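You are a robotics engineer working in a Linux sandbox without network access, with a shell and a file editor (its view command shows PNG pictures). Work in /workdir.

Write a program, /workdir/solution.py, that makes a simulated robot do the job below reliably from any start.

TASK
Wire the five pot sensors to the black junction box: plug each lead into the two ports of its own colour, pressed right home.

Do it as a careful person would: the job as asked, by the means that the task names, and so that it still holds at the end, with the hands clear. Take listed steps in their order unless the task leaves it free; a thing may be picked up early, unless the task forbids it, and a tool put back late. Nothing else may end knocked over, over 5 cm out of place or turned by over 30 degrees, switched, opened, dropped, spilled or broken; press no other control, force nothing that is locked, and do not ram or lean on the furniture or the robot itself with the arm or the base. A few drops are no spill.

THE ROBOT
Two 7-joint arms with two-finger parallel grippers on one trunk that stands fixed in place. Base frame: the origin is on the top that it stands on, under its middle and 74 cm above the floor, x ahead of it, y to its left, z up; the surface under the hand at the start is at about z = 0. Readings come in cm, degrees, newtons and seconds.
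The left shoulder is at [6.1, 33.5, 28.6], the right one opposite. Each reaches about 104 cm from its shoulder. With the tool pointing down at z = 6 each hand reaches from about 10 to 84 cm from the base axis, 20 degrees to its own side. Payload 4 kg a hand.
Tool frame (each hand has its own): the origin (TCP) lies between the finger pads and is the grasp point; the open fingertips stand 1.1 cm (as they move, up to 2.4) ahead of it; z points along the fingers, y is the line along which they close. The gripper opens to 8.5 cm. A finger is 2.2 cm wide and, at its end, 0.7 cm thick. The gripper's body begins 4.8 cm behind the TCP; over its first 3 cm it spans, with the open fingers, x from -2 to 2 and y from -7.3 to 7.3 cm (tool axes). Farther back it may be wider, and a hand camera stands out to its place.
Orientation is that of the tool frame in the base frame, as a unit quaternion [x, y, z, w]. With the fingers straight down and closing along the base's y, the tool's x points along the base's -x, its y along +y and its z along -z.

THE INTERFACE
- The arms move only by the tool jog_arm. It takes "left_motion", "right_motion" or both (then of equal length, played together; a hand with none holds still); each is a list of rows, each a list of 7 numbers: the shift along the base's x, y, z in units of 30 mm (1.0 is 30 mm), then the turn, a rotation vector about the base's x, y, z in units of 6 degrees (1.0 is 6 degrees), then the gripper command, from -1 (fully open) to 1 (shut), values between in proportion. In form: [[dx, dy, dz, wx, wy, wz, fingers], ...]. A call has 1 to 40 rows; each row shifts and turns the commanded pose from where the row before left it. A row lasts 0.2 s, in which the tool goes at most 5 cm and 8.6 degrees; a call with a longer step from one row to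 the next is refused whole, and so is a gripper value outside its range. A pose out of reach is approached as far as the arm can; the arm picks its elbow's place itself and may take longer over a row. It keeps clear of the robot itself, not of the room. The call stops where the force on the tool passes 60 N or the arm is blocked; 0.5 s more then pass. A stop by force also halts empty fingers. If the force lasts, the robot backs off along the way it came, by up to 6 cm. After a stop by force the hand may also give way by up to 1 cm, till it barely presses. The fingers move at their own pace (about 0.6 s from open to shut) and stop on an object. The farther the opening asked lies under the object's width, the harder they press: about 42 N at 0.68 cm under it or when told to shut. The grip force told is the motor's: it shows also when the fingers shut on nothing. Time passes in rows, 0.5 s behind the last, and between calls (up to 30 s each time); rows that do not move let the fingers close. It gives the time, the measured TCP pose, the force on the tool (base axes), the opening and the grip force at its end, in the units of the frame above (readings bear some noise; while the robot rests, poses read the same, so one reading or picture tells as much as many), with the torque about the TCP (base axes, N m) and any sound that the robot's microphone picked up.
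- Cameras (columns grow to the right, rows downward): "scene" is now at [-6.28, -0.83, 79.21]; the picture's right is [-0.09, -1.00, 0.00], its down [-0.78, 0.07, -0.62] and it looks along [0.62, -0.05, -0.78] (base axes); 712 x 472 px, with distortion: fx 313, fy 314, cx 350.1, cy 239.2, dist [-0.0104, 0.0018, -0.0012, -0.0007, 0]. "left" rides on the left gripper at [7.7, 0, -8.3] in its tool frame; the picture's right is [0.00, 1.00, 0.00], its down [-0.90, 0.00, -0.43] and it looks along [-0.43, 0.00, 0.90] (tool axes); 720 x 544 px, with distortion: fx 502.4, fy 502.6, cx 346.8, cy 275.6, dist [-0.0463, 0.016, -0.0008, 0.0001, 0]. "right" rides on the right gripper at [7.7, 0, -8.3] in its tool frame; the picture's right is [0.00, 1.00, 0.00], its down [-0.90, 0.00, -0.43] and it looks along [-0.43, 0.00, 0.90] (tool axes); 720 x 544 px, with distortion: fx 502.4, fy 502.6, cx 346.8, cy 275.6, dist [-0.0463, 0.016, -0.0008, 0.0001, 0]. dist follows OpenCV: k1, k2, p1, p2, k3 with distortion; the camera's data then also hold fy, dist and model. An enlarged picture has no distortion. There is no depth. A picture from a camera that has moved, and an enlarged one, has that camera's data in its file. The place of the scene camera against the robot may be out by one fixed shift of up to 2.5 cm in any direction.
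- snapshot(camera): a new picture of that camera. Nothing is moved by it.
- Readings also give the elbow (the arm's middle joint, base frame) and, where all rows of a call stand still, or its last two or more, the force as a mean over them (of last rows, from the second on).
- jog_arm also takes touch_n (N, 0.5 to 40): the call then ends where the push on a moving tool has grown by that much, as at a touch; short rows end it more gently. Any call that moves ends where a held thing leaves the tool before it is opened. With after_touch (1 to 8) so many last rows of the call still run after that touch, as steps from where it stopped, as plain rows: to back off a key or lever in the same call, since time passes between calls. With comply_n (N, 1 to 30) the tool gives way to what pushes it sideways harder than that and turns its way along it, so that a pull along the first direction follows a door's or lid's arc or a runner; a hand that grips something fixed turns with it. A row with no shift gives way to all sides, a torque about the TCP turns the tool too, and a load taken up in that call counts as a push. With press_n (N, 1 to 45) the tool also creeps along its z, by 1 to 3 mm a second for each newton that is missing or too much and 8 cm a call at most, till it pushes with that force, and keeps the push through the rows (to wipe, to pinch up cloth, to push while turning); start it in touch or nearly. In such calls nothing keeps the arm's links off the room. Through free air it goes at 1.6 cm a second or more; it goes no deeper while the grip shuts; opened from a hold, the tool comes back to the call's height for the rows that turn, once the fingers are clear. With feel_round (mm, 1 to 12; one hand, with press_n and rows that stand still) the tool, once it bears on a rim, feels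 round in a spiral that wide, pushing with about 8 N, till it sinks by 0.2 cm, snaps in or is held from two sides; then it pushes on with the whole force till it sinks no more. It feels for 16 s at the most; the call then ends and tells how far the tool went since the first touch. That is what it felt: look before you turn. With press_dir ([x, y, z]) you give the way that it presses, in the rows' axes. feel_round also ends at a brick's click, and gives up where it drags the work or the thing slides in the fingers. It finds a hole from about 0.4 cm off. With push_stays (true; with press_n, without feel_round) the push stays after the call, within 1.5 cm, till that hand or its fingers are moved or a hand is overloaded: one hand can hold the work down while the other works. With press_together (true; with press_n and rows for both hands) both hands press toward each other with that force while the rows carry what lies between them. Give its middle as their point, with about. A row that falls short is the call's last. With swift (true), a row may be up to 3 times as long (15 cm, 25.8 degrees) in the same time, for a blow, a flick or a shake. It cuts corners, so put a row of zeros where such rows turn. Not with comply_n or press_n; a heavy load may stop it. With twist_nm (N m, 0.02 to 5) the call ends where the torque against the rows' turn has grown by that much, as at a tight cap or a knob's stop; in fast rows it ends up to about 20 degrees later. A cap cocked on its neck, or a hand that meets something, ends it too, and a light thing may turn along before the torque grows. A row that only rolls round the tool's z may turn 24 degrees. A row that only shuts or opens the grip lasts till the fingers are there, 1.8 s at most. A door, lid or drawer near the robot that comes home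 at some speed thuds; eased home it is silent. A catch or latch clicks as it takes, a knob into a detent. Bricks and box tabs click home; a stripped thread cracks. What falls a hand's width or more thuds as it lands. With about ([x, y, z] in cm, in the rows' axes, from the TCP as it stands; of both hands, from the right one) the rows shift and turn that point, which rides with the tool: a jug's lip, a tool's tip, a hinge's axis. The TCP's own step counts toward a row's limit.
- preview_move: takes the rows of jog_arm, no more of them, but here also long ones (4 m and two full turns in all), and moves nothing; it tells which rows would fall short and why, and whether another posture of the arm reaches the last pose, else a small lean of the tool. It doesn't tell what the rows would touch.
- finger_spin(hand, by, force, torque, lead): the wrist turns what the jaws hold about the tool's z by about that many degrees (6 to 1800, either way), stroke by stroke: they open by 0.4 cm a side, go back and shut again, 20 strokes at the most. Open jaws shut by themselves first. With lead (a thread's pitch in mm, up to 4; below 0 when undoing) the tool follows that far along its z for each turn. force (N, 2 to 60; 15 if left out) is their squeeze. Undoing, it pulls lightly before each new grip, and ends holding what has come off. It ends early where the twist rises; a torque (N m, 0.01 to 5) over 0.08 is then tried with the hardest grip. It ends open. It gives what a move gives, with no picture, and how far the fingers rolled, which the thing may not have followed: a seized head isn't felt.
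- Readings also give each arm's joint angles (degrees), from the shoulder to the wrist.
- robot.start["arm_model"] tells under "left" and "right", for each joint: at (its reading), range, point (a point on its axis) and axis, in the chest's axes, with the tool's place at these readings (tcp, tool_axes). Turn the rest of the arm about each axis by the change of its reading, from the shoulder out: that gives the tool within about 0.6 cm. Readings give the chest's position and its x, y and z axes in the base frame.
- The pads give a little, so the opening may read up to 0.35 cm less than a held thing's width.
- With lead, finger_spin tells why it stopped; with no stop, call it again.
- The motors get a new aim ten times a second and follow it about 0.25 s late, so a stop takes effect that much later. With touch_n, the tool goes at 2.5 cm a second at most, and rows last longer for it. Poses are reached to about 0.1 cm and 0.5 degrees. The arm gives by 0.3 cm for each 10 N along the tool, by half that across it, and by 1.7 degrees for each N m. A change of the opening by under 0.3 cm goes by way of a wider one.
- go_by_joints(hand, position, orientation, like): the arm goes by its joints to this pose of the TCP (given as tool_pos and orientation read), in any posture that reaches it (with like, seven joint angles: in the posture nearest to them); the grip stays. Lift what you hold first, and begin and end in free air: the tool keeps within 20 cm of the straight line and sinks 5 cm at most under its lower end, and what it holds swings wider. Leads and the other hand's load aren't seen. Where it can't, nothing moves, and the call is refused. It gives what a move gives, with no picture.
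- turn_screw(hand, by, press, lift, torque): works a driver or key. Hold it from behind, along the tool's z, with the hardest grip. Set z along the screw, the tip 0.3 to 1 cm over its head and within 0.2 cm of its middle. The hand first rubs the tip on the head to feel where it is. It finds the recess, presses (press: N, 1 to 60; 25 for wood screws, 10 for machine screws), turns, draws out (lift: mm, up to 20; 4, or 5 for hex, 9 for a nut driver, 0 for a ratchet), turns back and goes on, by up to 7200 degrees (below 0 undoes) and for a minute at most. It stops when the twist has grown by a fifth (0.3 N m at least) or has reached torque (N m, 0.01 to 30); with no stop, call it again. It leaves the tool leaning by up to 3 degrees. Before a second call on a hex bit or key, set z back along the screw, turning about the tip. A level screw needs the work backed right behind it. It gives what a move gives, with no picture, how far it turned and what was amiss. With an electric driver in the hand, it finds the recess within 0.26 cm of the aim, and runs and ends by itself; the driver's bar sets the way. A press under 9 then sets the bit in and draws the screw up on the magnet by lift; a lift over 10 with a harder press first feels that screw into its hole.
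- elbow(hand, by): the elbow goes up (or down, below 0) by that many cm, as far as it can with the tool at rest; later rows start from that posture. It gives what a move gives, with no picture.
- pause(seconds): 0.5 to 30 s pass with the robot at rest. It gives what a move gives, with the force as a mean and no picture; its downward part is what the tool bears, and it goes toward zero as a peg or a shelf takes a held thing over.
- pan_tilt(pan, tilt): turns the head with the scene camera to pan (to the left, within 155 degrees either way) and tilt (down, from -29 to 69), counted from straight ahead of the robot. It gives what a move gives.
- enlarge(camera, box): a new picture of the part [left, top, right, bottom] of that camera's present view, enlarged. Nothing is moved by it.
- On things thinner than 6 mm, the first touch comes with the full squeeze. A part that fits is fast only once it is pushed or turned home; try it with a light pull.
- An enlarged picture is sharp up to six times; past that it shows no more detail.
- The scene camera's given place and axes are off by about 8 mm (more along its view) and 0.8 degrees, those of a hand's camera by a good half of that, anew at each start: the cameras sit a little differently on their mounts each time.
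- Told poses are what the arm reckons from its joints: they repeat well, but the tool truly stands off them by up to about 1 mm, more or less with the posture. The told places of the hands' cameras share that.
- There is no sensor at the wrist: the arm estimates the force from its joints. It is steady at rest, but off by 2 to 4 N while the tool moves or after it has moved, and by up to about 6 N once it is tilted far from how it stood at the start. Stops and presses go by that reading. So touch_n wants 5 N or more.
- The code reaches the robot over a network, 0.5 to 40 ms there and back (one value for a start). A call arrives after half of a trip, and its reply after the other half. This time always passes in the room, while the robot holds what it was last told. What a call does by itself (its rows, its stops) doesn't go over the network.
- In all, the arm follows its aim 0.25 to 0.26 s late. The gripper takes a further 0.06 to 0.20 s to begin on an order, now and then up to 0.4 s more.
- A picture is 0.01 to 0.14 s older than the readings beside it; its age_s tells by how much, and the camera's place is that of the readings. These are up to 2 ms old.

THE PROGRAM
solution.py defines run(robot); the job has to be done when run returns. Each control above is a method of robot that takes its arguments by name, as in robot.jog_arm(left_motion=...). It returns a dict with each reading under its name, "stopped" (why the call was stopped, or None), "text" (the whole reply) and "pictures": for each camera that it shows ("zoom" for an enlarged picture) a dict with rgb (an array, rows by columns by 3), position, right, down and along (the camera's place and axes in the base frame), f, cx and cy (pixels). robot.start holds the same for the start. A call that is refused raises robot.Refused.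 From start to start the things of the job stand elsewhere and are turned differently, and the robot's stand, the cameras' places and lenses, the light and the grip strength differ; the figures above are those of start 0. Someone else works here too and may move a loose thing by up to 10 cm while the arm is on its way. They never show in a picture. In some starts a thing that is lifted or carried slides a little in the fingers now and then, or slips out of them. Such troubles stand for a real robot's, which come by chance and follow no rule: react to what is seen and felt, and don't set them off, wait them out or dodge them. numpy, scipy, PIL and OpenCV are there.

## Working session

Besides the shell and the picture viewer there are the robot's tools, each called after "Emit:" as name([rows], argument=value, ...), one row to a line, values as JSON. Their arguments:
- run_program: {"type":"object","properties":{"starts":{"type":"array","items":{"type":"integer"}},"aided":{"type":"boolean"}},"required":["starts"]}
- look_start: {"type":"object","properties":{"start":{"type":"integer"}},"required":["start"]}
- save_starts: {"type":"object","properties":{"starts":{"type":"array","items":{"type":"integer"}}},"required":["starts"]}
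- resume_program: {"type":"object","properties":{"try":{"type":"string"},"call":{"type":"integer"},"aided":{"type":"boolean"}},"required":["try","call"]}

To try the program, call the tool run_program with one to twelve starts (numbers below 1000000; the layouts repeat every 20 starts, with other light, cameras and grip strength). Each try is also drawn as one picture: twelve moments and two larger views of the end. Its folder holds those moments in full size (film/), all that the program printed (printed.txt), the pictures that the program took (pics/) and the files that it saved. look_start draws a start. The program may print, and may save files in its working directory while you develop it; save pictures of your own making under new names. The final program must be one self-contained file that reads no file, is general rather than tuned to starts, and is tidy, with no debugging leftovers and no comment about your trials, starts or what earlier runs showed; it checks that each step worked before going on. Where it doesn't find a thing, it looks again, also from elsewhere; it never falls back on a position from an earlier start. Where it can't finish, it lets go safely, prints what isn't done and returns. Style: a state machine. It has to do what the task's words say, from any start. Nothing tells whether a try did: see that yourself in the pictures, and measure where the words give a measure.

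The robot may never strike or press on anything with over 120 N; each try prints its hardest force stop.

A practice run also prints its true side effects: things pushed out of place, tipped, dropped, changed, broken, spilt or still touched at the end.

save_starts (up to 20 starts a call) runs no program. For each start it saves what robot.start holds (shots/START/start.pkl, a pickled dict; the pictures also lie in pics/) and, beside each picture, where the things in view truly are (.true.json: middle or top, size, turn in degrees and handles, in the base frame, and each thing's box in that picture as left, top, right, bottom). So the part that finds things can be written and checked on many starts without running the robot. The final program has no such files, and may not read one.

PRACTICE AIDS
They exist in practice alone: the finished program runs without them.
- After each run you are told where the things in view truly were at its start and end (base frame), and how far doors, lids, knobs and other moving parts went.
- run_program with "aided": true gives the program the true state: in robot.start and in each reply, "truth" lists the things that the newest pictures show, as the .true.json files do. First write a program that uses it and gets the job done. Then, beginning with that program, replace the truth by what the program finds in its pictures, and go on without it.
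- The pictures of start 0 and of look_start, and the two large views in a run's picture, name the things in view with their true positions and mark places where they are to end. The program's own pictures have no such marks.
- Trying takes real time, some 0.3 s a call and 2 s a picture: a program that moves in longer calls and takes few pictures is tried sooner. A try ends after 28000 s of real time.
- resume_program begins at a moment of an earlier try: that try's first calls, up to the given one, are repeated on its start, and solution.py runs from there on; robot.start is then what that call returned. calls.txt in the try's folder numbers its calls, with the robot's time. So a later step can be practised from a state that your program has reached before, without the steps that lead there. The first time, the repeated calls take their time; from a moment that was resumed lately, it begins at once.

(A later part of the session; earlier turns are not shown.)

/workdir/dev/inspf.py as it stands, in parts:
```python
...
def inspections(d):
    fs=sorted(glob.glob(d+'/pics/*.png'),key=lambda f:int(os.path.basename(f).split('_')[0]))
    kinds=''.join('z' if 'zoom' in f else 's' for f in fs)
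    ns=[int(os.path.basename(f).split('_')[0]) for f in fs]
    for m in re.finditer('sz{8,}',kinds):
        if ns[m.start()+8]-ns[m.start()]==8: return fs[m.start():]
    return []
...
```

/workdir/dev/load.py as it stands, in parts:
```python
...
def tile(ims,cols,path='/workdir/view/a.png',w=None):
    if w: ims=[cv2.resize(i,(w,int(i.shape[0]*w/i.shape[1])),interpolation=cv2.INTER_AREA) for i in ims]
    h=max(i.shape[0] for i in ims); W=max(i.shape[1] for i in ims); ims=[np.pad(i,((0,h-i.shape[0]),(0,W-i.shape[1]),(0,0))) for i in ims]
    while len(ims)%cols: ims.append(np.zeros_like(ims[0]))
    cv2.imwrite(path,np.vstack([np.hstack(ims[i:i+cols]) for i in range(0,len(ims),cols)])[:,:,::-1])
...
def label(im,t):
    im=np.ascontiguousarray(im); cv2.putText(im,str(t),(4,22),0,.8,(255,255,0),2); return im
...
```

Emit:
run_program(starts=[413,400,401,402,403,404,405,406,407,423,433,443])

```text
start 413: the program ran to its end; ended at 1191 s after 519 calls; force stops 0; side effects: none; picture: runs/033_start413/film.png
truly, at the start (base frame, cm): red lead middle [67.1, 46.1, 0.3]; red plug middle [58.0, 39.8, 0.7], turned 117.0 degrees; red plug middle [56.4, 43.4, 0.7], turned 117.0 degrees; yellow lead middle [67.5, -38.4, 0.3]; yellow plug middle [58.5, -44.9, 0.7], turned 117.0 degrees; yellow plug middle [56.8, -41.3, 0.7], turned 117.0 degrees; green lead middle [44.7, -52.7, 0.3]; green plug middle [42.6, -41.9, 0.7], turned 6.0 degrees; green plug middle [46.6, -41.6, 0.7], turned 7.0 degrees; blue lead middle [59.5, -57.6, 0.3]; blue plug middle [48.6, -55.7, 0.7], turned 72.0 degrees; blue plug middle [50.0, -52.0, 0.7], turned 72.0 degrees; white lead middle [49.5, 51.4, 0.3]; white plug middle [38.5, 49.5, 0.7], turned 91.0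 degrees; white plug middle [38.6, 53.5, 0.7], turned 91.0 degrees; sensor bar middle [53.3, 0.5, 2.7], turned 77.0 degrees
truly, at the end (base frame, cm): red lead middle [56.6, -10.2, 11.1]; red plug middle [48.6, -11.5, 5.4], turned -33.0 degrees; red plug middle [59.0, -5.5, 5.2], turned -109.0 degrees; yellow lead middle [57.2, -6.1, 8.1]; yellow plug middle [50.0, -5.3, 5.4], turned 25.0 degrees; yellow plug middle [61.1, 3.6, 5.2], turned -106.0 degrees; green lead middle [50.5, -8.0, 7.0]; green plug middle [51.5, 0.9, 5.4], turned 1.0 degrees; green plug middle [58.0, -10.0, 5.1], turned -107.0 degrees; blue lead middle [55.1, 10.5, 7.9]; blue plug middle [62.1, 7.9, 5.1], turned -112.0 degrees; blue plug middle [53.0, 7.2, 5.3], turned -34.0 degrees; white lead middle [57.0, 8.5, 7.4]; white plug middle [60.0, -1.0, 5.1], turned -68.0 degrees; white plug middle [54.4, 13.4, 5.3], turned -8.0 degrees; sensor bar middle [53.3, 0.5, 2.7], turned 77.0 degrees
All ten plugs are pressed home.

start 400: the program ran to its end; ended at 1092 s after 468 calls; force stops 0; side effects: none; picture: runs/033_start400/film.png
truly, at the start (base frame, cm): red lead middle [73.1, 46.2, 0.2]; red plug middle [64.2, 39.5, 0.7], turned 117.0 degrees; red plug middle [62.4, 43.1, 0.7], turned 117.0 degrees; yellow lead middle [66.5, -34.9, 0.3]; yellow plug middle [58.7, -43.9, 0.7], turned 129.0 degrees; yellow plug middle [55.5, -36.9, 0.7], turned 117.0 degrees; green lead middle [29.9, -36.4, 0.3]; green plug middle [30.1, -25.3, 0.7], turned -10.0 degrees; green plug middle [34.0, -26.1, 0.7], turned -10.0 degrees; blue lead middle [62.8, -46.7, 0.9]; blue plug middle [52.5, -48.7, 0.7], turned -57.0 degrees; blue plug middle [54.0, -40.6, 0.8], turned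 139.0 degrees; white lead middle [59.5, 46.1, 0.3]; white plug middle [48.3, 46.4, 0.7], turned 55.0 degrees; white plug middle [50.8, 49.5, 0.7], turned 53.0 degrees; sensor bar middle [54.3, 4.0, 2.7], turned 95.0 degrees
truly, at the end (base frame, cm): red lead middle [55.0, -2.8, 6.6]; red plug middle [61.7, 0.0, 5.1], turned -73.0 degrees; red plug middle [53.7, -8.9, 5.3], turned -24.0 degrees; yellow lead middle [53.4, 5.0, 6.5]; yellow plug middle [60.8, 9.2, 5.1], turned -119.0 degrees; yellow plug middle [53.1, -2.5, 5.3], turned -26.0 degrees; green lead middle [60.3, 2.9, 7.1]; green plug middle [62.1, -4.5, 5.1], turned -111.0 degrees; green plug middle [52.6, 3.9, 5.4], turned -20.0 degrees; blue lead middle [58.3, 6.4, 9.6]; blue plug middle [60.5, 13.8, 5.1], turned 68.0 degrees; blue plug middle [51.9, 10.2, 5.3], turned -133.0 degrees; white lead middle [53.7, 12.9, 6.7]; white plug middle [61.3, 4.6, 5.2], turned -55.0 degrees; white plug middle [51.4, 16.6, 5.3], turned 49.0 degrees; sensor bar middle [54.3, 4.0, 2.7], turned 95.0 degrees
All ten plugs are pressed home.

start 401: the program ran to its end; ended at 1124 s after 484 calls; force stops 0; side effects: none; picture: runs/033_start401/film.png
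truly, at the start (base frame, cm): red lead middle [65.8, 36.0, 0.3]; red plug middle [57.8, 28.3, 0.7], turned 126.0 degrees; red plug middle [55.6, 31.6, 0.7], turned 126.0 degrees; yellow lead middle [69.3, -32.6, 0.2]; yellow plug middle [61.0, -40.0, 0.7], turned 118.0 degrees; yellow plug middle [58.9, -36.6, 0.7], turned 120.0 degrees; green lead middle [35.6, -60.2, 0.3]; green plug middle [36.7, -49.2, 0.7], turned -15.0 degrees; green plug middle [40.5, -50.3, 0.7], turned -15.0 degrees; blue lead middle [56.5, -51.9, 0.3]; blue plug middle [48.2, -59.2, 0.7], turned 123.0 degrees; blue plug middle [46.2, -55.8, 0.7], turned 123.0 degrees; white lead middle [47.9, 39.8, 0.3]; white plug middle [38.1, 34.8, 0.7], turned 108.0 degrees; white plug middle [36.9, 38.6, 0.7], turned 108.0 degrees; sensor bar middle [50.5, -4.9, 2.7], turned 72.0 degrees
truly, at the end (base frame, cm): red lead middle [53.1, -19.4, 11.7]; red plug middle [44.8, -16.5, 5.3], turned -35.0 degrees; red plug middle [55.7, -11.5, 5.1], turned -136.0 degrees; yellow lead middle [50.5, -2.5, 7.2]; yellow plug middle [58.6, -2.8, 5.1], turned -123.0 degrees; yellow plug middle [46.8, -10.5, 5.3], turned -35.0 degrees; green lead middle [53.0, -7.9, 6.7]; green plug middle [54.3, -15.9, 5.1], turned -125.0 degrees; green plug middle [48.8, -4.4, 5.3], turned -32.0 degrees; blue lead middle [53.3, 4.4, 8.1]; blue plug middle [60.0, 1.6, 5.1], turned -112.0 degrees; blue plug middle [50.8, 1.7, 5.3], turned -34.0 degrees; white lead middle [51.5, -2.1, 7.0]; white plug middle [52.8, 7.8, 5.3], turned -19.0 degrees; white plug middle [57.1, -7.1, 5.1], turned -132.0 degrees; sensor bar middle [50.5, -4.9, 2.7], turned 72.0 degrees
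All ten plugs are pressed home.

start 402: the program ran to its end; ended at 1077 s after 460 calls; force stops 0; side effects: none; picture: runs/033_start402/film.png
truly, at the start (base frame, cm): red lead middle [73.3, 54.8, 0.2]; red plug middle [62.5, 52.4, 0.7], turned 91.0 degrees; red plug middle [62.3, 56.4, 0.7], turned 92.0 degrees; yellow lead middle [73.4, -32.6, 0.2]; yellow plug middle [62.9, -29.0, 0.7], turned 64.0 degrees; yellow plug middle [64.9, -25.5, 0.7], turned 59.0 degrees; green lead middle [47.3, -27.3, 0.3]; green plug middle [39.5, -19.4, 0.7], turned 36.0 degrees; green plug middle [42.8, -17.2, 0.7], turned 36.0 degrees; blue lead middle [69.7, -44.6, 0.3]; blue plug middle [59.0, -41.6, 0.7], turned 65.0 degrees; blue plug middle [60.8, -38.0, 0.7], turned 65.0 degrees; white lead middle [70.6, 65.9, 0.3]; white plug middle [60.3, 61.9, 0.7], turned 103.0 degrees; white plug middle [59.6, 65.8, 0.7], turned 103.0 degrees; sensor bar middle [53.0, 17.0, 2.7], turned 105.0 degrees
truly, at the end (base frame, cm): red lead middle [54.4, 10.8, 6.0]; red plug middle [61.0, 14.4, 5.1], turned -64.0 degrees; red plug middle [54.7, 4.2, 5.3], turned -13.0 degrees; yellow lead middle [61.3, 14.1, 9.0]; yellow plug middle [53.0, 10.4, 5.3], turned 40.0 degrees; yellow plug middle [58.6, 23.3, 5.1], turned -102.0 degrees; green lead middle [59.4, 17.1, 7.6]; green plug middle [62.2, 10.0, 5.1], turned -110.0 degrees; green plug middle [51.3, 16.5, 5.3], turned -6.0 degrees; blue lead middle [49.1, 26.8, 8.1]; blue plug middle [57.4, 27.7, 5.1], turned -108.0 degrees; blue plug middle [49.6, 22.7, 5.3], turned -2.0 degrees; white lead middle [53.9, 26.2, 6.6]; white plug middle [59.8, 18.8, 5.1], turned -63.0 degrees; white plug middle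 [47.9, 28.9, 5.3], turned 15.0 degrees; sensor bar middle [53.0, 17.0, 2.7], turned 105.0 degrees
All ten plugs are pressed home.

start 403: the program ran to its end; ended at 1074 s after 465 calls; force stops 0; side effects: none; picture: runs/033_start403/film.png
truly, at the start (base frame, cm): red lead middle [48.9, 36.0, 0.3]; red plug middle [37.8, 34.8, 0.7], turned 87.0 degrees; red plug middle [38.1, 38.8, 0.7], turned 88.0 degrees; yellow lead middle [61.2, -30.2, 0.3]; yellow plug middle [52.8, -37.3, 0.7], turned 122.0 degrees; yellow plug middle [50.8, -33.9, 0.7], turned 125.0 degrees; green lead middle [46.1, -35.3, 0.3]; green plug middle [50.9, -25.7, 0.7], turned -29.0 degrees; green plug middle [54.3, -27.7, 0.7], turned -28.0 degrees; blue lead middle [64.2, -52.5, 0.3]; blue plug middle [53.2, -51.4, 0.7], turned 76.0 degrees; blue plug middle [54.3, -47.5, 0.7], turned 76.0 degrees; white lead middle [57.8, 40.5, 0.3]; white plug middle [47.3, 43.9, 0.7], turned 63.0 degrees; white plug middle [49.2, 47.4, 0.7], turned 63.0 degrees; sensor bar middle [52.7, 5.2, 2.7], turned 82.0 degrees
truly, at the end (base frame, cm): red lead middle [57.9, -8.9, 9.8]; red plug middle [49.1, -7.2, 5.3], turned -24.0 degrees; red plug middle [59.0, -0.3, 5.1], turned -130.0 degrees; yellow lead middle [59.3, -0.6, 9.7]; yellow plug middle [50.0, -0.8, 5.3], turned 28.0 degrees; yellow plug middle [60.3, 8.8, 5.1], turned -115.0 degrees; green lead middle [51.3, -4.4, 7.2]; green plug middle [50.9, 5.5, 5.3], turned 5.0 degrees; green plug middle [58.3, -4.9, 5.1], turned -120.0 degrees; blue lead middle [55.8, 17.9, 9.2]; blue plug middle [60.9, 13.3, 5.2], turned -109.0 degrees; blue plug middle [51.8, 11.8, 5.3], turned -8.0 degrees; white lead middle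 [55.8, 9.9, 14.8]; white plug middle [52.7, 18.2, 5.3], turned -13.0 degrees; white plug middle [59.6, 4.2, 5.1], turned -121.0 degrees; sensor bar middle [52.7, 5.2, 2.7], turned 82.0 degrees
All ten plugs are pressed home.

start 404: the program ran to its end; ended at 1090 s after 467 calls; force stops 0; side effects: none; picture: runs/033_start404/film.png
truly, at the start (base frame, cm): red lead middle [49.0, 42.4, 0.3]; red plug middle [38.0, 41.3, 0.7], turned 88.0 degrees; red plug middle [38.2, 45.3, 0.7], turned 88.0 degrees; yellow lead middle [66.7, -29.7, 0.3]; yellow plug middle [56.3, -33.7, 0.7], turned 102.0 degrees; yellow plug middle [55.6, -29.8, 0.7], turned 102.0 degrees; green lead middle [39.2, -31.5, 0.3]; green plug middle [39.4, -20.4, 0.7], turned -10.0 degrees; green plug middle [43.3, -21.2, 0.7], turned -10.0 degrees; blue lead middle [70.9, -49.5, 0.3]; blue plug middle [60.0, -48.0, 0.7], turned 74.0 degrees; blue plug middle [61.2, -44.2, 0.7], turned 74.0 degrees; white lead middle [51.9, 62.7, 0.3]; white plug middle [41.9, 57.9, 0.7], turned 107.0 degrees; white plug middle [40.9, 61.8, 0.7], turned 107.0 degrees; sensor bar middle [52.5, 12.8, 2.7], turned 91.0 degrees
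truly, at the end (base frame, cm): red lead middle [59.9, -0.4, 9.4]; red plug middle [50.9, 0.0, 5.3], turned -14.0 degrees; red plug middle [59.6, 8.3, 5.1], turned -121.0 degrees; yellow lead middle [60.0, 8.0, 9.5]; yellow plug middle [50.9, 6.4, 5.4], turned 44.0 degrees; yellow plug middle [59.5, 17.5, 5.2], turned -118.0 degrees; green lead middle [58.4, 11.4, 6.8]; green plug middle [59.6, 3.7, 5.2], turned -122.0 degrees; green plug middle [50.8, 12.8, 5.4], turned -24.0 degrees; blue lead middle [51.3, 23.9, 9.7]; blue plug middle [59.4, 22.1, 5.1], turned -121.0 degrees; blue plug middle [50.7, 19.2, 5.3], turned -2.0 degrees; white lead middle [55.8, 21.6, 6.6]; white plug middle [59.5, 12.9, 5.1], turned -75.0 degrees; white plug middle [50.6, 25.6, 5.3], turned 2.0 degrees
All ten plugs are pressed home.

start 405: the program ran to its end; ended at 1069 s after 454 calls; force stops 0; side effects: none; picture: runs/033_start405/film.png
truly, at the start (base frame, cm): red lead middle [73.6, 47.9, 0.2]; red plug middle [63.2, 44.0, 0.7], turned 99.0 degrees; red plug middle [62.5, 47.9, 0.7], turned 100.0 degrees; yellow lead middle [64.5, -25.6, 0.3]; yellow plug middle [56.7, -33.4, 0.7], turned 127.0 degrees; yellow plug middle [54.4, -30.2, 0.7], turned 127.0 degrees; green lead middle [36.6, -29.1, 0.3]; green plug middle [33.2, -18.5, 0.7], turned 9.0 degrees; green plug middle [37.2, -18.1, 0.7], turned 8.0 degrees; blue lead middle [64.3, -48.0, 0.3]; blue plug middle [53.3, -46.2, 0.7], turned 72.0 degrees; blue plug middle [54.7, -42.5, 0.7], turned 72.0 degrees; white lead middle [55.9, 63.4, 0.3]; white plug middle [44.9, 62.9, 0.7], turned 84.0 degrees; white plug middle [45.4, 66.9, 0.7], turned 83.0 degrees; sensor bar middle [50.2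, 10.1, 2.7], turned 99.0 degrees
truly, at the end (base frame, cm): red lead middle [50.5, 4.0, 6.2]; red plug middle [57.8, 6.7, 5.1], turned -79.0 degrees; red plug middle [50.4, -2.8, 5.3], turned -4.0 degrees; yellow lead middle [48.7, 11.2, 8.0]; yellow plug middle [56.4, 15.7, 5.2], turned -113.0 degrees; yellow plug middle [49.5, 3.5, 5.3], turned -9.0 degrees; green lead middle [56.4, 9.5, 7.3]; green plug middle [58.5, 2.1, 5.1], turned -117.0 degrees; green plug middle [48.5, 9.9, 5.3], turned -25.0 degrees; blue lead middle [47.4, 20.6, 8.4]; blue plug middle [55.8, 20.3, 5.1], turned -114.0 degrees; blue plug middle [47.5, 16.2, 5.3], turned 3.0 degrees; white lead middle [52.3, 19.7, 6.6]; white plug middle [57.2, 11.2, 5.1], turned -88.0 degrees; white plug middle [46.5, 22.5, 5.3], turned 10.0 degrees
All ten plugs are pressed home.

start 406: the program ran to its end; ended at 1074 s after 457 calls; force stops 0; side effects: none; picture: runs/033_start406/film.png
truly, at the start (base frame, cm): red lead middle [74.2, 34.1, 0.2]; red plug middle [64.3, 29.1, 0.7], turned 103.0 degrees; red plug middle [63.2, 33.0, 0.7], turned 104.0 degrees; yellow lead middle [64.4, -47.4, 0.4]; yellow plug middle [54.4, -42.6, 0.7], turned 15.0 degrees; yellow plug middle [56.7, -39.4, 0.7], turned 58.0 degrees; green lead middle [37.9, -38.3, 0.3]; green plug middle [35.3, -27.5, 0.7], turned 5.0 degrees; green plug middle [39.2, -27.3, 0.7], turned 5.0 degrees; blue lead middle [60.8, -53.0, 0.3]; blue plug middle [50.1, -55.9, 0.7], turned 97.0 degrees; blue plug middle [49.8, -51.9, 0.7], turned 97.0 degrees; white lead middle [55.9, 47.6, 0.3]; white plug middle [44.9, 47.1, 0.7], turned 84.0 degrees; white plug middle [45.4, 51.0, 0.7], turned 84.0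 degrees; sensor bar middle [53.4, -0.9, 2.7], turned 95.0 degrees
truly, at the end (base frame, cm): red lead middle [53.5, -7.1, 6.1]; red plug middle [60.8, -4.8, 5.1], turned -83.0 degrees; red plug middle [52.8, -13.8, 5.3], turned -16.0 degrees; yellow lead middle [61.0, -5.4, 9.1]; yellow plug middle [52.2, -7.4, 5.3], turned 14.0 degrees; yellow plug middle [59.9, 4.3, 5.1], turned -115.0 degrees; green lead middle [55.5, -5.4, 6.9]; green plug middle [61.2, -9.4, 5.2], turned -106.0 degrees; green plug middle [51.6, -1.0, 5.3], turned -54.0 degrees; blue lead middle [51.4, 9.0, 7.9]; blue plug middle [59.5, 8.9, 5.1], turned -118.0 degrees; blue plug middle [51.0, 5.4, 5.3], turned -32.0 degrees; white lead middle [55.9, 8.2, 6.6]; white plug middle [60.4, -0.2, 5.1], turned -73.0 degrees; white plug middle [50.4, 11.7, 5.3], turned 6.0 degrees; sensor bar middle [53.4, -0.9, 2.7], turned 95.0 degrees
All ten plugs are pressed home.

start 407: the program ran to its end; ended at 1095 s after 467 calls; force stops 0; side effects: none; picture: runs/033_start407/film.png
truly, at the start (base frame, cm): red lead middle [51.2, 49.7, 0.3]; red plug middle [43.9, 41.4, 0.7], turned 130.0 degrees; red plug middle [41.4, 44.6, 0.7], turned 132.0 degrees; yellow lead middle [66.2, -28.8, 0.3]; yellow plug middle [55.8, -32.4, 0.7], turned 100.0 degrees; yellow plug middle [55.2, -28.5, 0.7], turned 101.0 degrees; green lead middle [40.1, -44.7, 0.3]; green plug middle [39.8, -33.7, 0.7], turned -8.0 degrees; green plug middle [43.8, -34.3, 0.7], turned -8.0 degrees; blue lead middle [66.6, -39.1, 0.3]; blue plug middle [55.5, -40.2, 0.7], turned 87.0 degrees; blue plug middle [55.9, -36.2, 0.7], turned 87.0 degrees; white lead middle [56.4, 59.0, 0.3]; white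 plug middle [47.7, 52.2, 0.7], turned 125.0 degrees; white plug middle [45.9, 55.6, 0.7], turned 120.0 degrees; sensor bar middle [53.1, 10.0, 2.7], turned 97.0 degrees
truly, at the end (base frame, cm): red lead middle [53.3, 3.9, 6.0]; red plug middle [60.6, 6.3, 5.1], turned -72.0 degrees; red plug middle [52.8, -2.9, 5.3], turned -1.0 degrees; yellow lead middle [60.8, 5.9, 9.2]; yellow plug middle [52.1, 3.5, 5.3], turned 28.0 degrees; yellow plug middle [59.5, 15.4, 5.1], turned -111.0 degrees; green lead middle [56.6, 8.2, 6.8]; green plug middle [61.1, 1.7, 5.1], turned -118.0 degrees; green plug middle [51.3, 9.8, 5.3], turned -38.0 degrees; blue lead middle [50.6, 20.3, 8.0]; blue plug middle [58.9, 20.0, 5.1], turned -116.0 degrees; blue plug middle [50.5, 16.2, 5.3], turned -13.0 degrees; white lead middle [55.4, 19.2, 6.6]; white plug middle [60.0, 10.9, 5.1], turned -70.0 degrees; white plug middle [49.7, 22.5, 5.3], turned 11.0 degrees
All ten plugs are pressed home.

start 423: the program ran to its end; ended at 1078 s after 467 calls; force stops 0; side effects: none; picture: runs/033_start423/film.png
truly, at the start (base frame, cm): red lead middle [48.9, 36.0, 0.3]; red plug middle [37.8, 34.8, 0.7], turned 87.0 degrees; red plug middle [38.1, 38.8, 0.7], turned 88.0 degrees; yellow lead middle [61.2, -30.2, 0.3]; yellow plug middle [52.8, -37.3, 0.7], turned 122.0 degrees; yellow plug middle [50.8, -33.9, 0.7], turned 125.0 degrees; green lead middle [46.1, -35.3, 0.3]; green plug middle [50.9, -25.7, 0.7], turned -29.0 degrees; green plug middle [54.3, -27.7, 0.7], turned -28.0 degrees; blue lead middle [64.2, -52.5, 0.3]; blue plug middle [53.2, -51.4, 0.7], turned 76.0 degrees; blue plug middle [54.3, -47.5, 0.7], turned 76.0 degrees; white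 lead middle [57.8, 40.5, 0.3]; white plug middle [47.3, 43.9, 0.7], turned 63.0 degrees; white plug middle [49.2, 47.4, 0.7], turned 63.0 degrees; sensor bar middle [52.7, 5.2, 2.7], turned 82.0 degrees
truly, at the end (base frame, cm): red lead middle [58.0, -8.9, 9.9]; red plug middle [49.1, -7.2, 5.3], turned -25.0 degrees; red plug middle [59.0, -0.3, 5.1], turned -125.0 degrees; yellow lead middle [59.3, -0.6, 9.9]; yellow plug middle [50.0, -0.8, 5.3], turned 28.0 degrees; yellow plug middle [60.3, 8.8, 5.1], turned -114.0 degrees; green lead middle [51.3, -4.5, 7.1]; green plug middle [50.9, 5.5, 5.3], turned -2.0 degrees; green plug middle [58.3, -4.9, 5.1], turned -118.0 degrees; blue lead middle [55.8, 18.0, 9.6]; blue plug middle [61.0, 13.4, 5.1], turned -113.0 degrees; blue plug middle [51.8, 11.8, 5.3], turned -31.0 degrees; white lead middle [57.6, 10.9, 14.2]; white plug middle [52.8, 18.2, 5.3], turned -9.0 degrees; white plug middle [59.6, 4.3, 5.1], turned -123.0 degrees; sensor bar middle [52.7, 5.2, 2.7], turned 82.0 degrees
All ten plugs are pressed home.

start 433: the program ran to its end; ended at 1083 s after 466 calls; force stops 0; side effects: none; picture: runs/033_start433/film.png
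truly, at the start (base frame, cm): red lead middle [67.1, 46.1, 0.3]; red plug middle [58.0, 39.8, 0.7], turned 117.0 degrees; red plug middle [56.4, 43.4, 0.7], turned 117.0 degrees; yellow lead middle [67.5, -38.4, 0.3]; yellow plug middle [58.5, -44.9, 0.7], turned 117.0 degrees; yellow plug middle [56.8, -41.3, 0.7], turned 117.0 degrees; green lead middle [44.7, -52.7, 0.3]; green plug middle [42.6, -41.9, 0.7], turned 6.0 degrees; green plug middle [46.6, -41.6, 0.7], turned 7.0 degrees; blue lead middle [59.5, -57.6, 0.3]; blue plug middle [48.6, -55.7, 0.7], turned 72.0 degrees; blue plug middle [50.0, -52.0, 0.7], turned 72.0 degrees; white lead middle [49.5, 51.4, 0.3]; white plug middle [38.5, 49.5, 0.7], turned 91.0 degrees; white plug middle [38.6, 53.5, 0.7], turned 91.0 degrees; sensor bar middle [53.3, 0.5, 2.7], turned 77.0 degrees
truly, at the end (base frame, cm): red lead middle [57.5, -13.7, 11.3]; red plug middle [48.6, -11.5, 5.3], turned -29.0 degrees; red plug middle [59.1, -5.5, 5.1], turned -124.0 degrees; yellow lead middle [57.2, -6.0, 10.5]; yellow plug middle [50.1, -5.3, 5.3], turned 27.0 degrees; yellow plug middle [61.1, 3.4, 5.1], turned -106.0 degrees; green lead middle [51.6, -9.2, 7.3]; green plug middle [51.5, 0.9, 5.3], turned 17.0 degrees; green plug middle [58.0, -10.0, 5.1], turned -110.0 degrees; blue lead middle [55.2, 10.2, 8.0]; blue plug middle [62.2, 8.0, 5.1], turned -109.0 degrees; blue plug middle [52.9, 7.2, 5.3], turned -35.0 degrees; white lead middle [57.1, 8.4, 7.5]; white plug middle [60.1, -1.0, 5.1], turned -68.0 degrees; white plug middle [54.4, 13.4, 5.3], turned -7.0 degrees; sensor bar middle [53.3, 0.5, 2.7], turned 77.0 degrees
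All ten plugs are pressed home.

start 443: the program ran to its end; ended at 1072 s after 467 calls; force stops 0; side effects: none; picture: runs/033_start443/film.png
truly, at the start (base frame, cm): red lead middle [48.9, 36.0, 0.3]; red plug middle [37.8, 34.8, 0.7], turned 87.0 degrees; red plug middle [38.1, 38.8, 0.7], turned 88.0 degrees; yellow lead middle [61.2, -30.2, 0.3]; yellow plug middle [52.8, -37.3, 0.7], turned 122.0 degrees; yellow plug middle [50.8, -33.9, 0.7], turned 125.0 degrees; green lead middle [46.1, -35.3, 0.3]; green plug middle [50.9, -25.7, 0.7], turned -29.0 degrees; green plug middle [54.3, -27.7, 0.7], turned -28.0 degrees; blue lead middle [64.2, -52.5, 0.3]; blue plug middle [53.2, -51.4, 0.7], turned 76.0 degrees; blue plug middle [54.3, -47.5, 0.7], turned 76.0 degrees; white lead middle [57.8, 40.5, 0.3]; white plug middle [47.3, 43.9, 0.7], turned 63.0 degrees; white plug middle [49.2, 47.4, 0.7], turned 63.0 degrees; sensor bar middle [52.7, 5.2, 2.7], turned 82.0 degrees
truly, at the end (base frame, cm): red lead middle [57.9, -9.0, 9.7]; red plug middle [49.1, -7.2, 5.3], turned -29.0 degrees; red plug middle [59.0, -0.3, 5.1], turned -130.0 degrees; yellow lead middle [59.2, -0.6, 9.7]; yellow plug middle [50.0, -0.8, 5.4], turned 32.0 degrees; yellow plug middle [60.3, 8.8, 5.1], turned -114.0 degrees; green lead middle [51.3, -4.3, 7.1]; green plug middle [50.9, 5.5, 5.3], turned 8.0 degrees; green plug middle [58.3, -4.9, 5.1], turned -121.0 degrees; blue lead middle [54.8, 17.0, 7.1]; blue plug middle [61.0, 13.4, 5.1], turned -111.0 degrees; blue plug middle [51.9, 11.8, 5.3], turned -32.0 degrees; white lead middle [55.3, 9.6, 14.6]; white plug middle [52.8, 18.2, 5.3], turned -13.0 degrees; white plug middle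 [59.6, 4.2, 5.1], turned -124.0 degrees; sensor bar middle [52.7, 5.2, 2.7], turned 82.0 degrees
All ten plugs are pressed home.
```

```bash
cd /workdir && md5sum solution.py final_v2.py runs/033_start443/solution.py && cat runs/033_*/printed.txt | sort | uniq -c && python3 dev/inspf.py '033_*' | sed 's/[0-9]*[a-z]:HOME/./g' && grep -nE "open\(|pickle|truth|start ?[0-9]|debug|TODO" solution.py; python3 - <<'EOF'
import sys; sys.path.insert(0,'/workdir/dev')
from inspf import *
ims=[]
for d in sorted(glob.glob('/workdir/runs/033_*')):
    fs=sorted(glob.glob(d+'/pics/*.png'),key=lambda f:int(os.path.basename(f).split('_')[0]))
    ns=[int(os.path.basename(f).split('_')[0]) for f in fs]; kinds=''.join('z' if 'zoom' in f else 's' for f in fs)
    ms=[m.start() for m in re.finditer('sz{10}',kinds) if ns[m.start()+10]-ns[m.start()]==10]
    ims.append(label(cv2.imread(fs[ms[-2]])[:400,20:700,::-1].copy(),d[-3:]))
tile(ims,3,'/tmp/a.png',w=560)
EOF
```

```text
519ace66a1059d32097ffee1dffbb559  solution.py
519ace66a1059d32097ffee1dffbb559  final_v2.py
519ace66a1059d32097ffee1dffbb559  runs/033_start443/solution.py
     12 All ten plugs are pressed home.
033_start400  | . . . 500g:HIDDEN . . . . . . | . . 512g:HIDDEN . . . . . . .
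033_start401  | 509b:HIDDEN . 511g:HIDDEN . 513r:HIDDEN . . 516w:HIDDEN . . | . . 524g:HIDDEN 525g:HIDDEN . . . . . . | .
033_start402  | 488b:HIDDEN . . . . . . 495w:HIDDEN . . | . . . . . . . . 510y:HIDDEN .
033_start403  | . . . . . . . . . . | . . . . . . . . . .
033_start404  | . . 497g:HIDDEN . . . . . . . | . . . . . . . 515w:HIGH0.58 516y:HIDDEN .
033_start405  | . 484b:HIDDEN . . . . . . . . | . . 498g:HIDDEN . . . . . . .
033_start406  | . . 486g:HIDDEN . . . . 491w:HIDDEN . . | . . 500g:HIDDEN . 502r:HIDDEN . . . 506y:HIDDEN . | 511g:HIDDEN
033_start407  | . . 497g:HIDDEN . 499r:HIDDEN . . . . . | . . . . . . . . . .
033_start413  | . . 496g:GAPING0.10 . . . . 501w:HIDDEN . . | . . . . . . . 514w:HIDDEN . . | . | 526g:HIDDEN 536w:HIDDEN | . . 548g:HIDDEN . . . . 553w:HIDDEN . . | . . . . . . . 566w:HIDDEN . . | .
033_start423  | . . 500g:HIDDEN . . . . . . . | . . . . . . . . . .
033_start433  | 493b:HIGH0.42 . 495g:HIDDEN . . . . 500w:HIDDEN . . | . . . . . 511w:HIDDEN . 513w:HIDDEN . . | .
033_start443  | . . 499g:HIDDEN . . . . . . . | 510b:HIGH0.64 . . . . . . . . .Traceback (most recent call last):
  File "<stdin>", line 8, in <module>
IndexError: list index out of range
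```

View /tmp/a.png

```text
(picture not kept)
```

```bash
cd /workdir && python3 - <<'EOF'
import sys; sys.path.insert(0,'/workdir/dev')
from inspf import *
ims=[]
for d in sorted(glob.glob('/workdir/runs/033_*')):
    fs=inspections(d); kinds=''.join('z' if 'zoom' in f else 's' for f in fs)
    ms=[m.start() for m in re.finditer('sz{10}',kinds)]
    ims.append(label(cv2.imread(fs[ms[-2]])[20:400,20:700,::-1].copy(),d[-3:]))
tile(ims,3,'/tmp/boards033.png',w=600)
EOF
```

```text
(no output)
```

View /tmp/boards033.png

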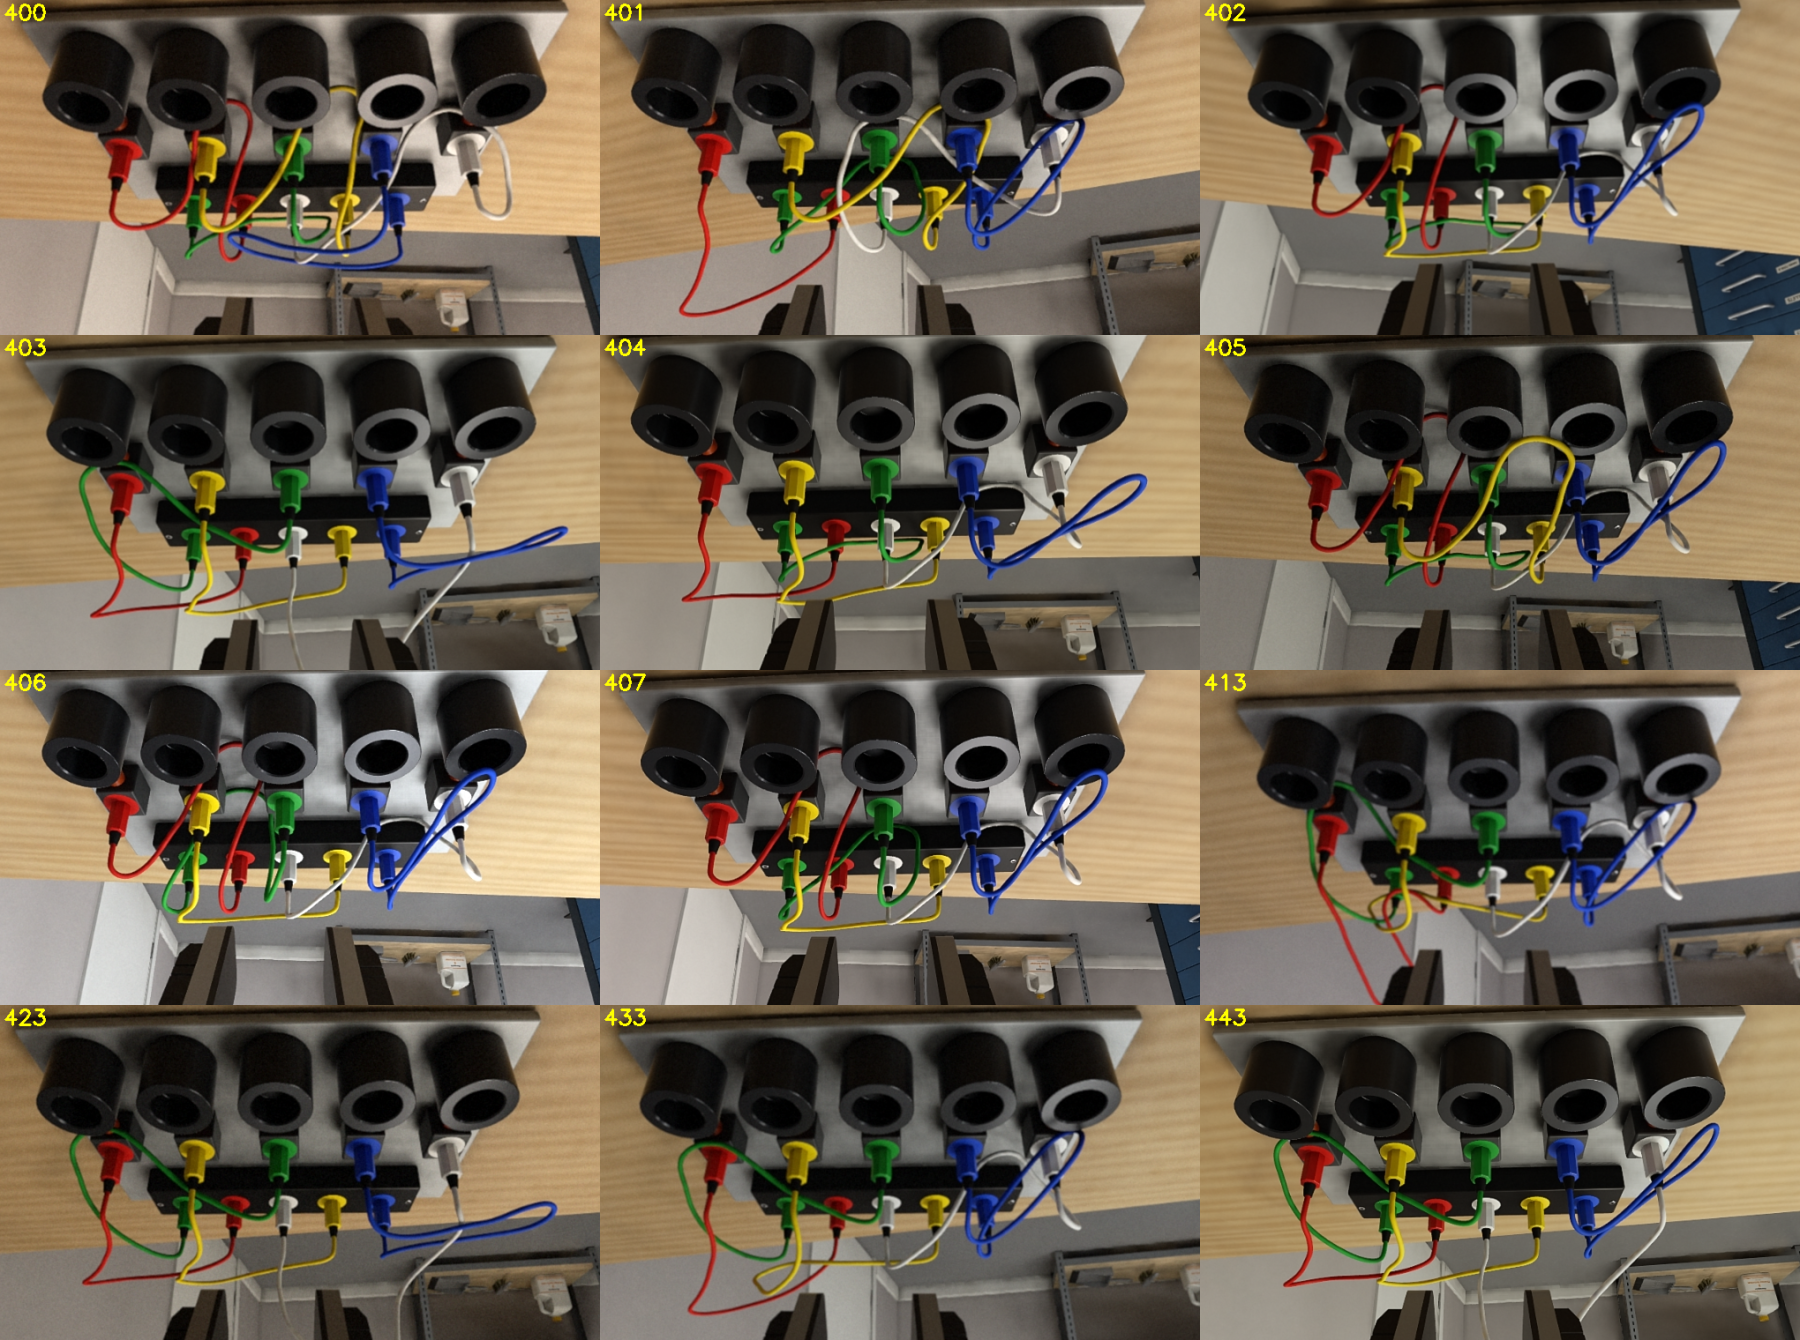

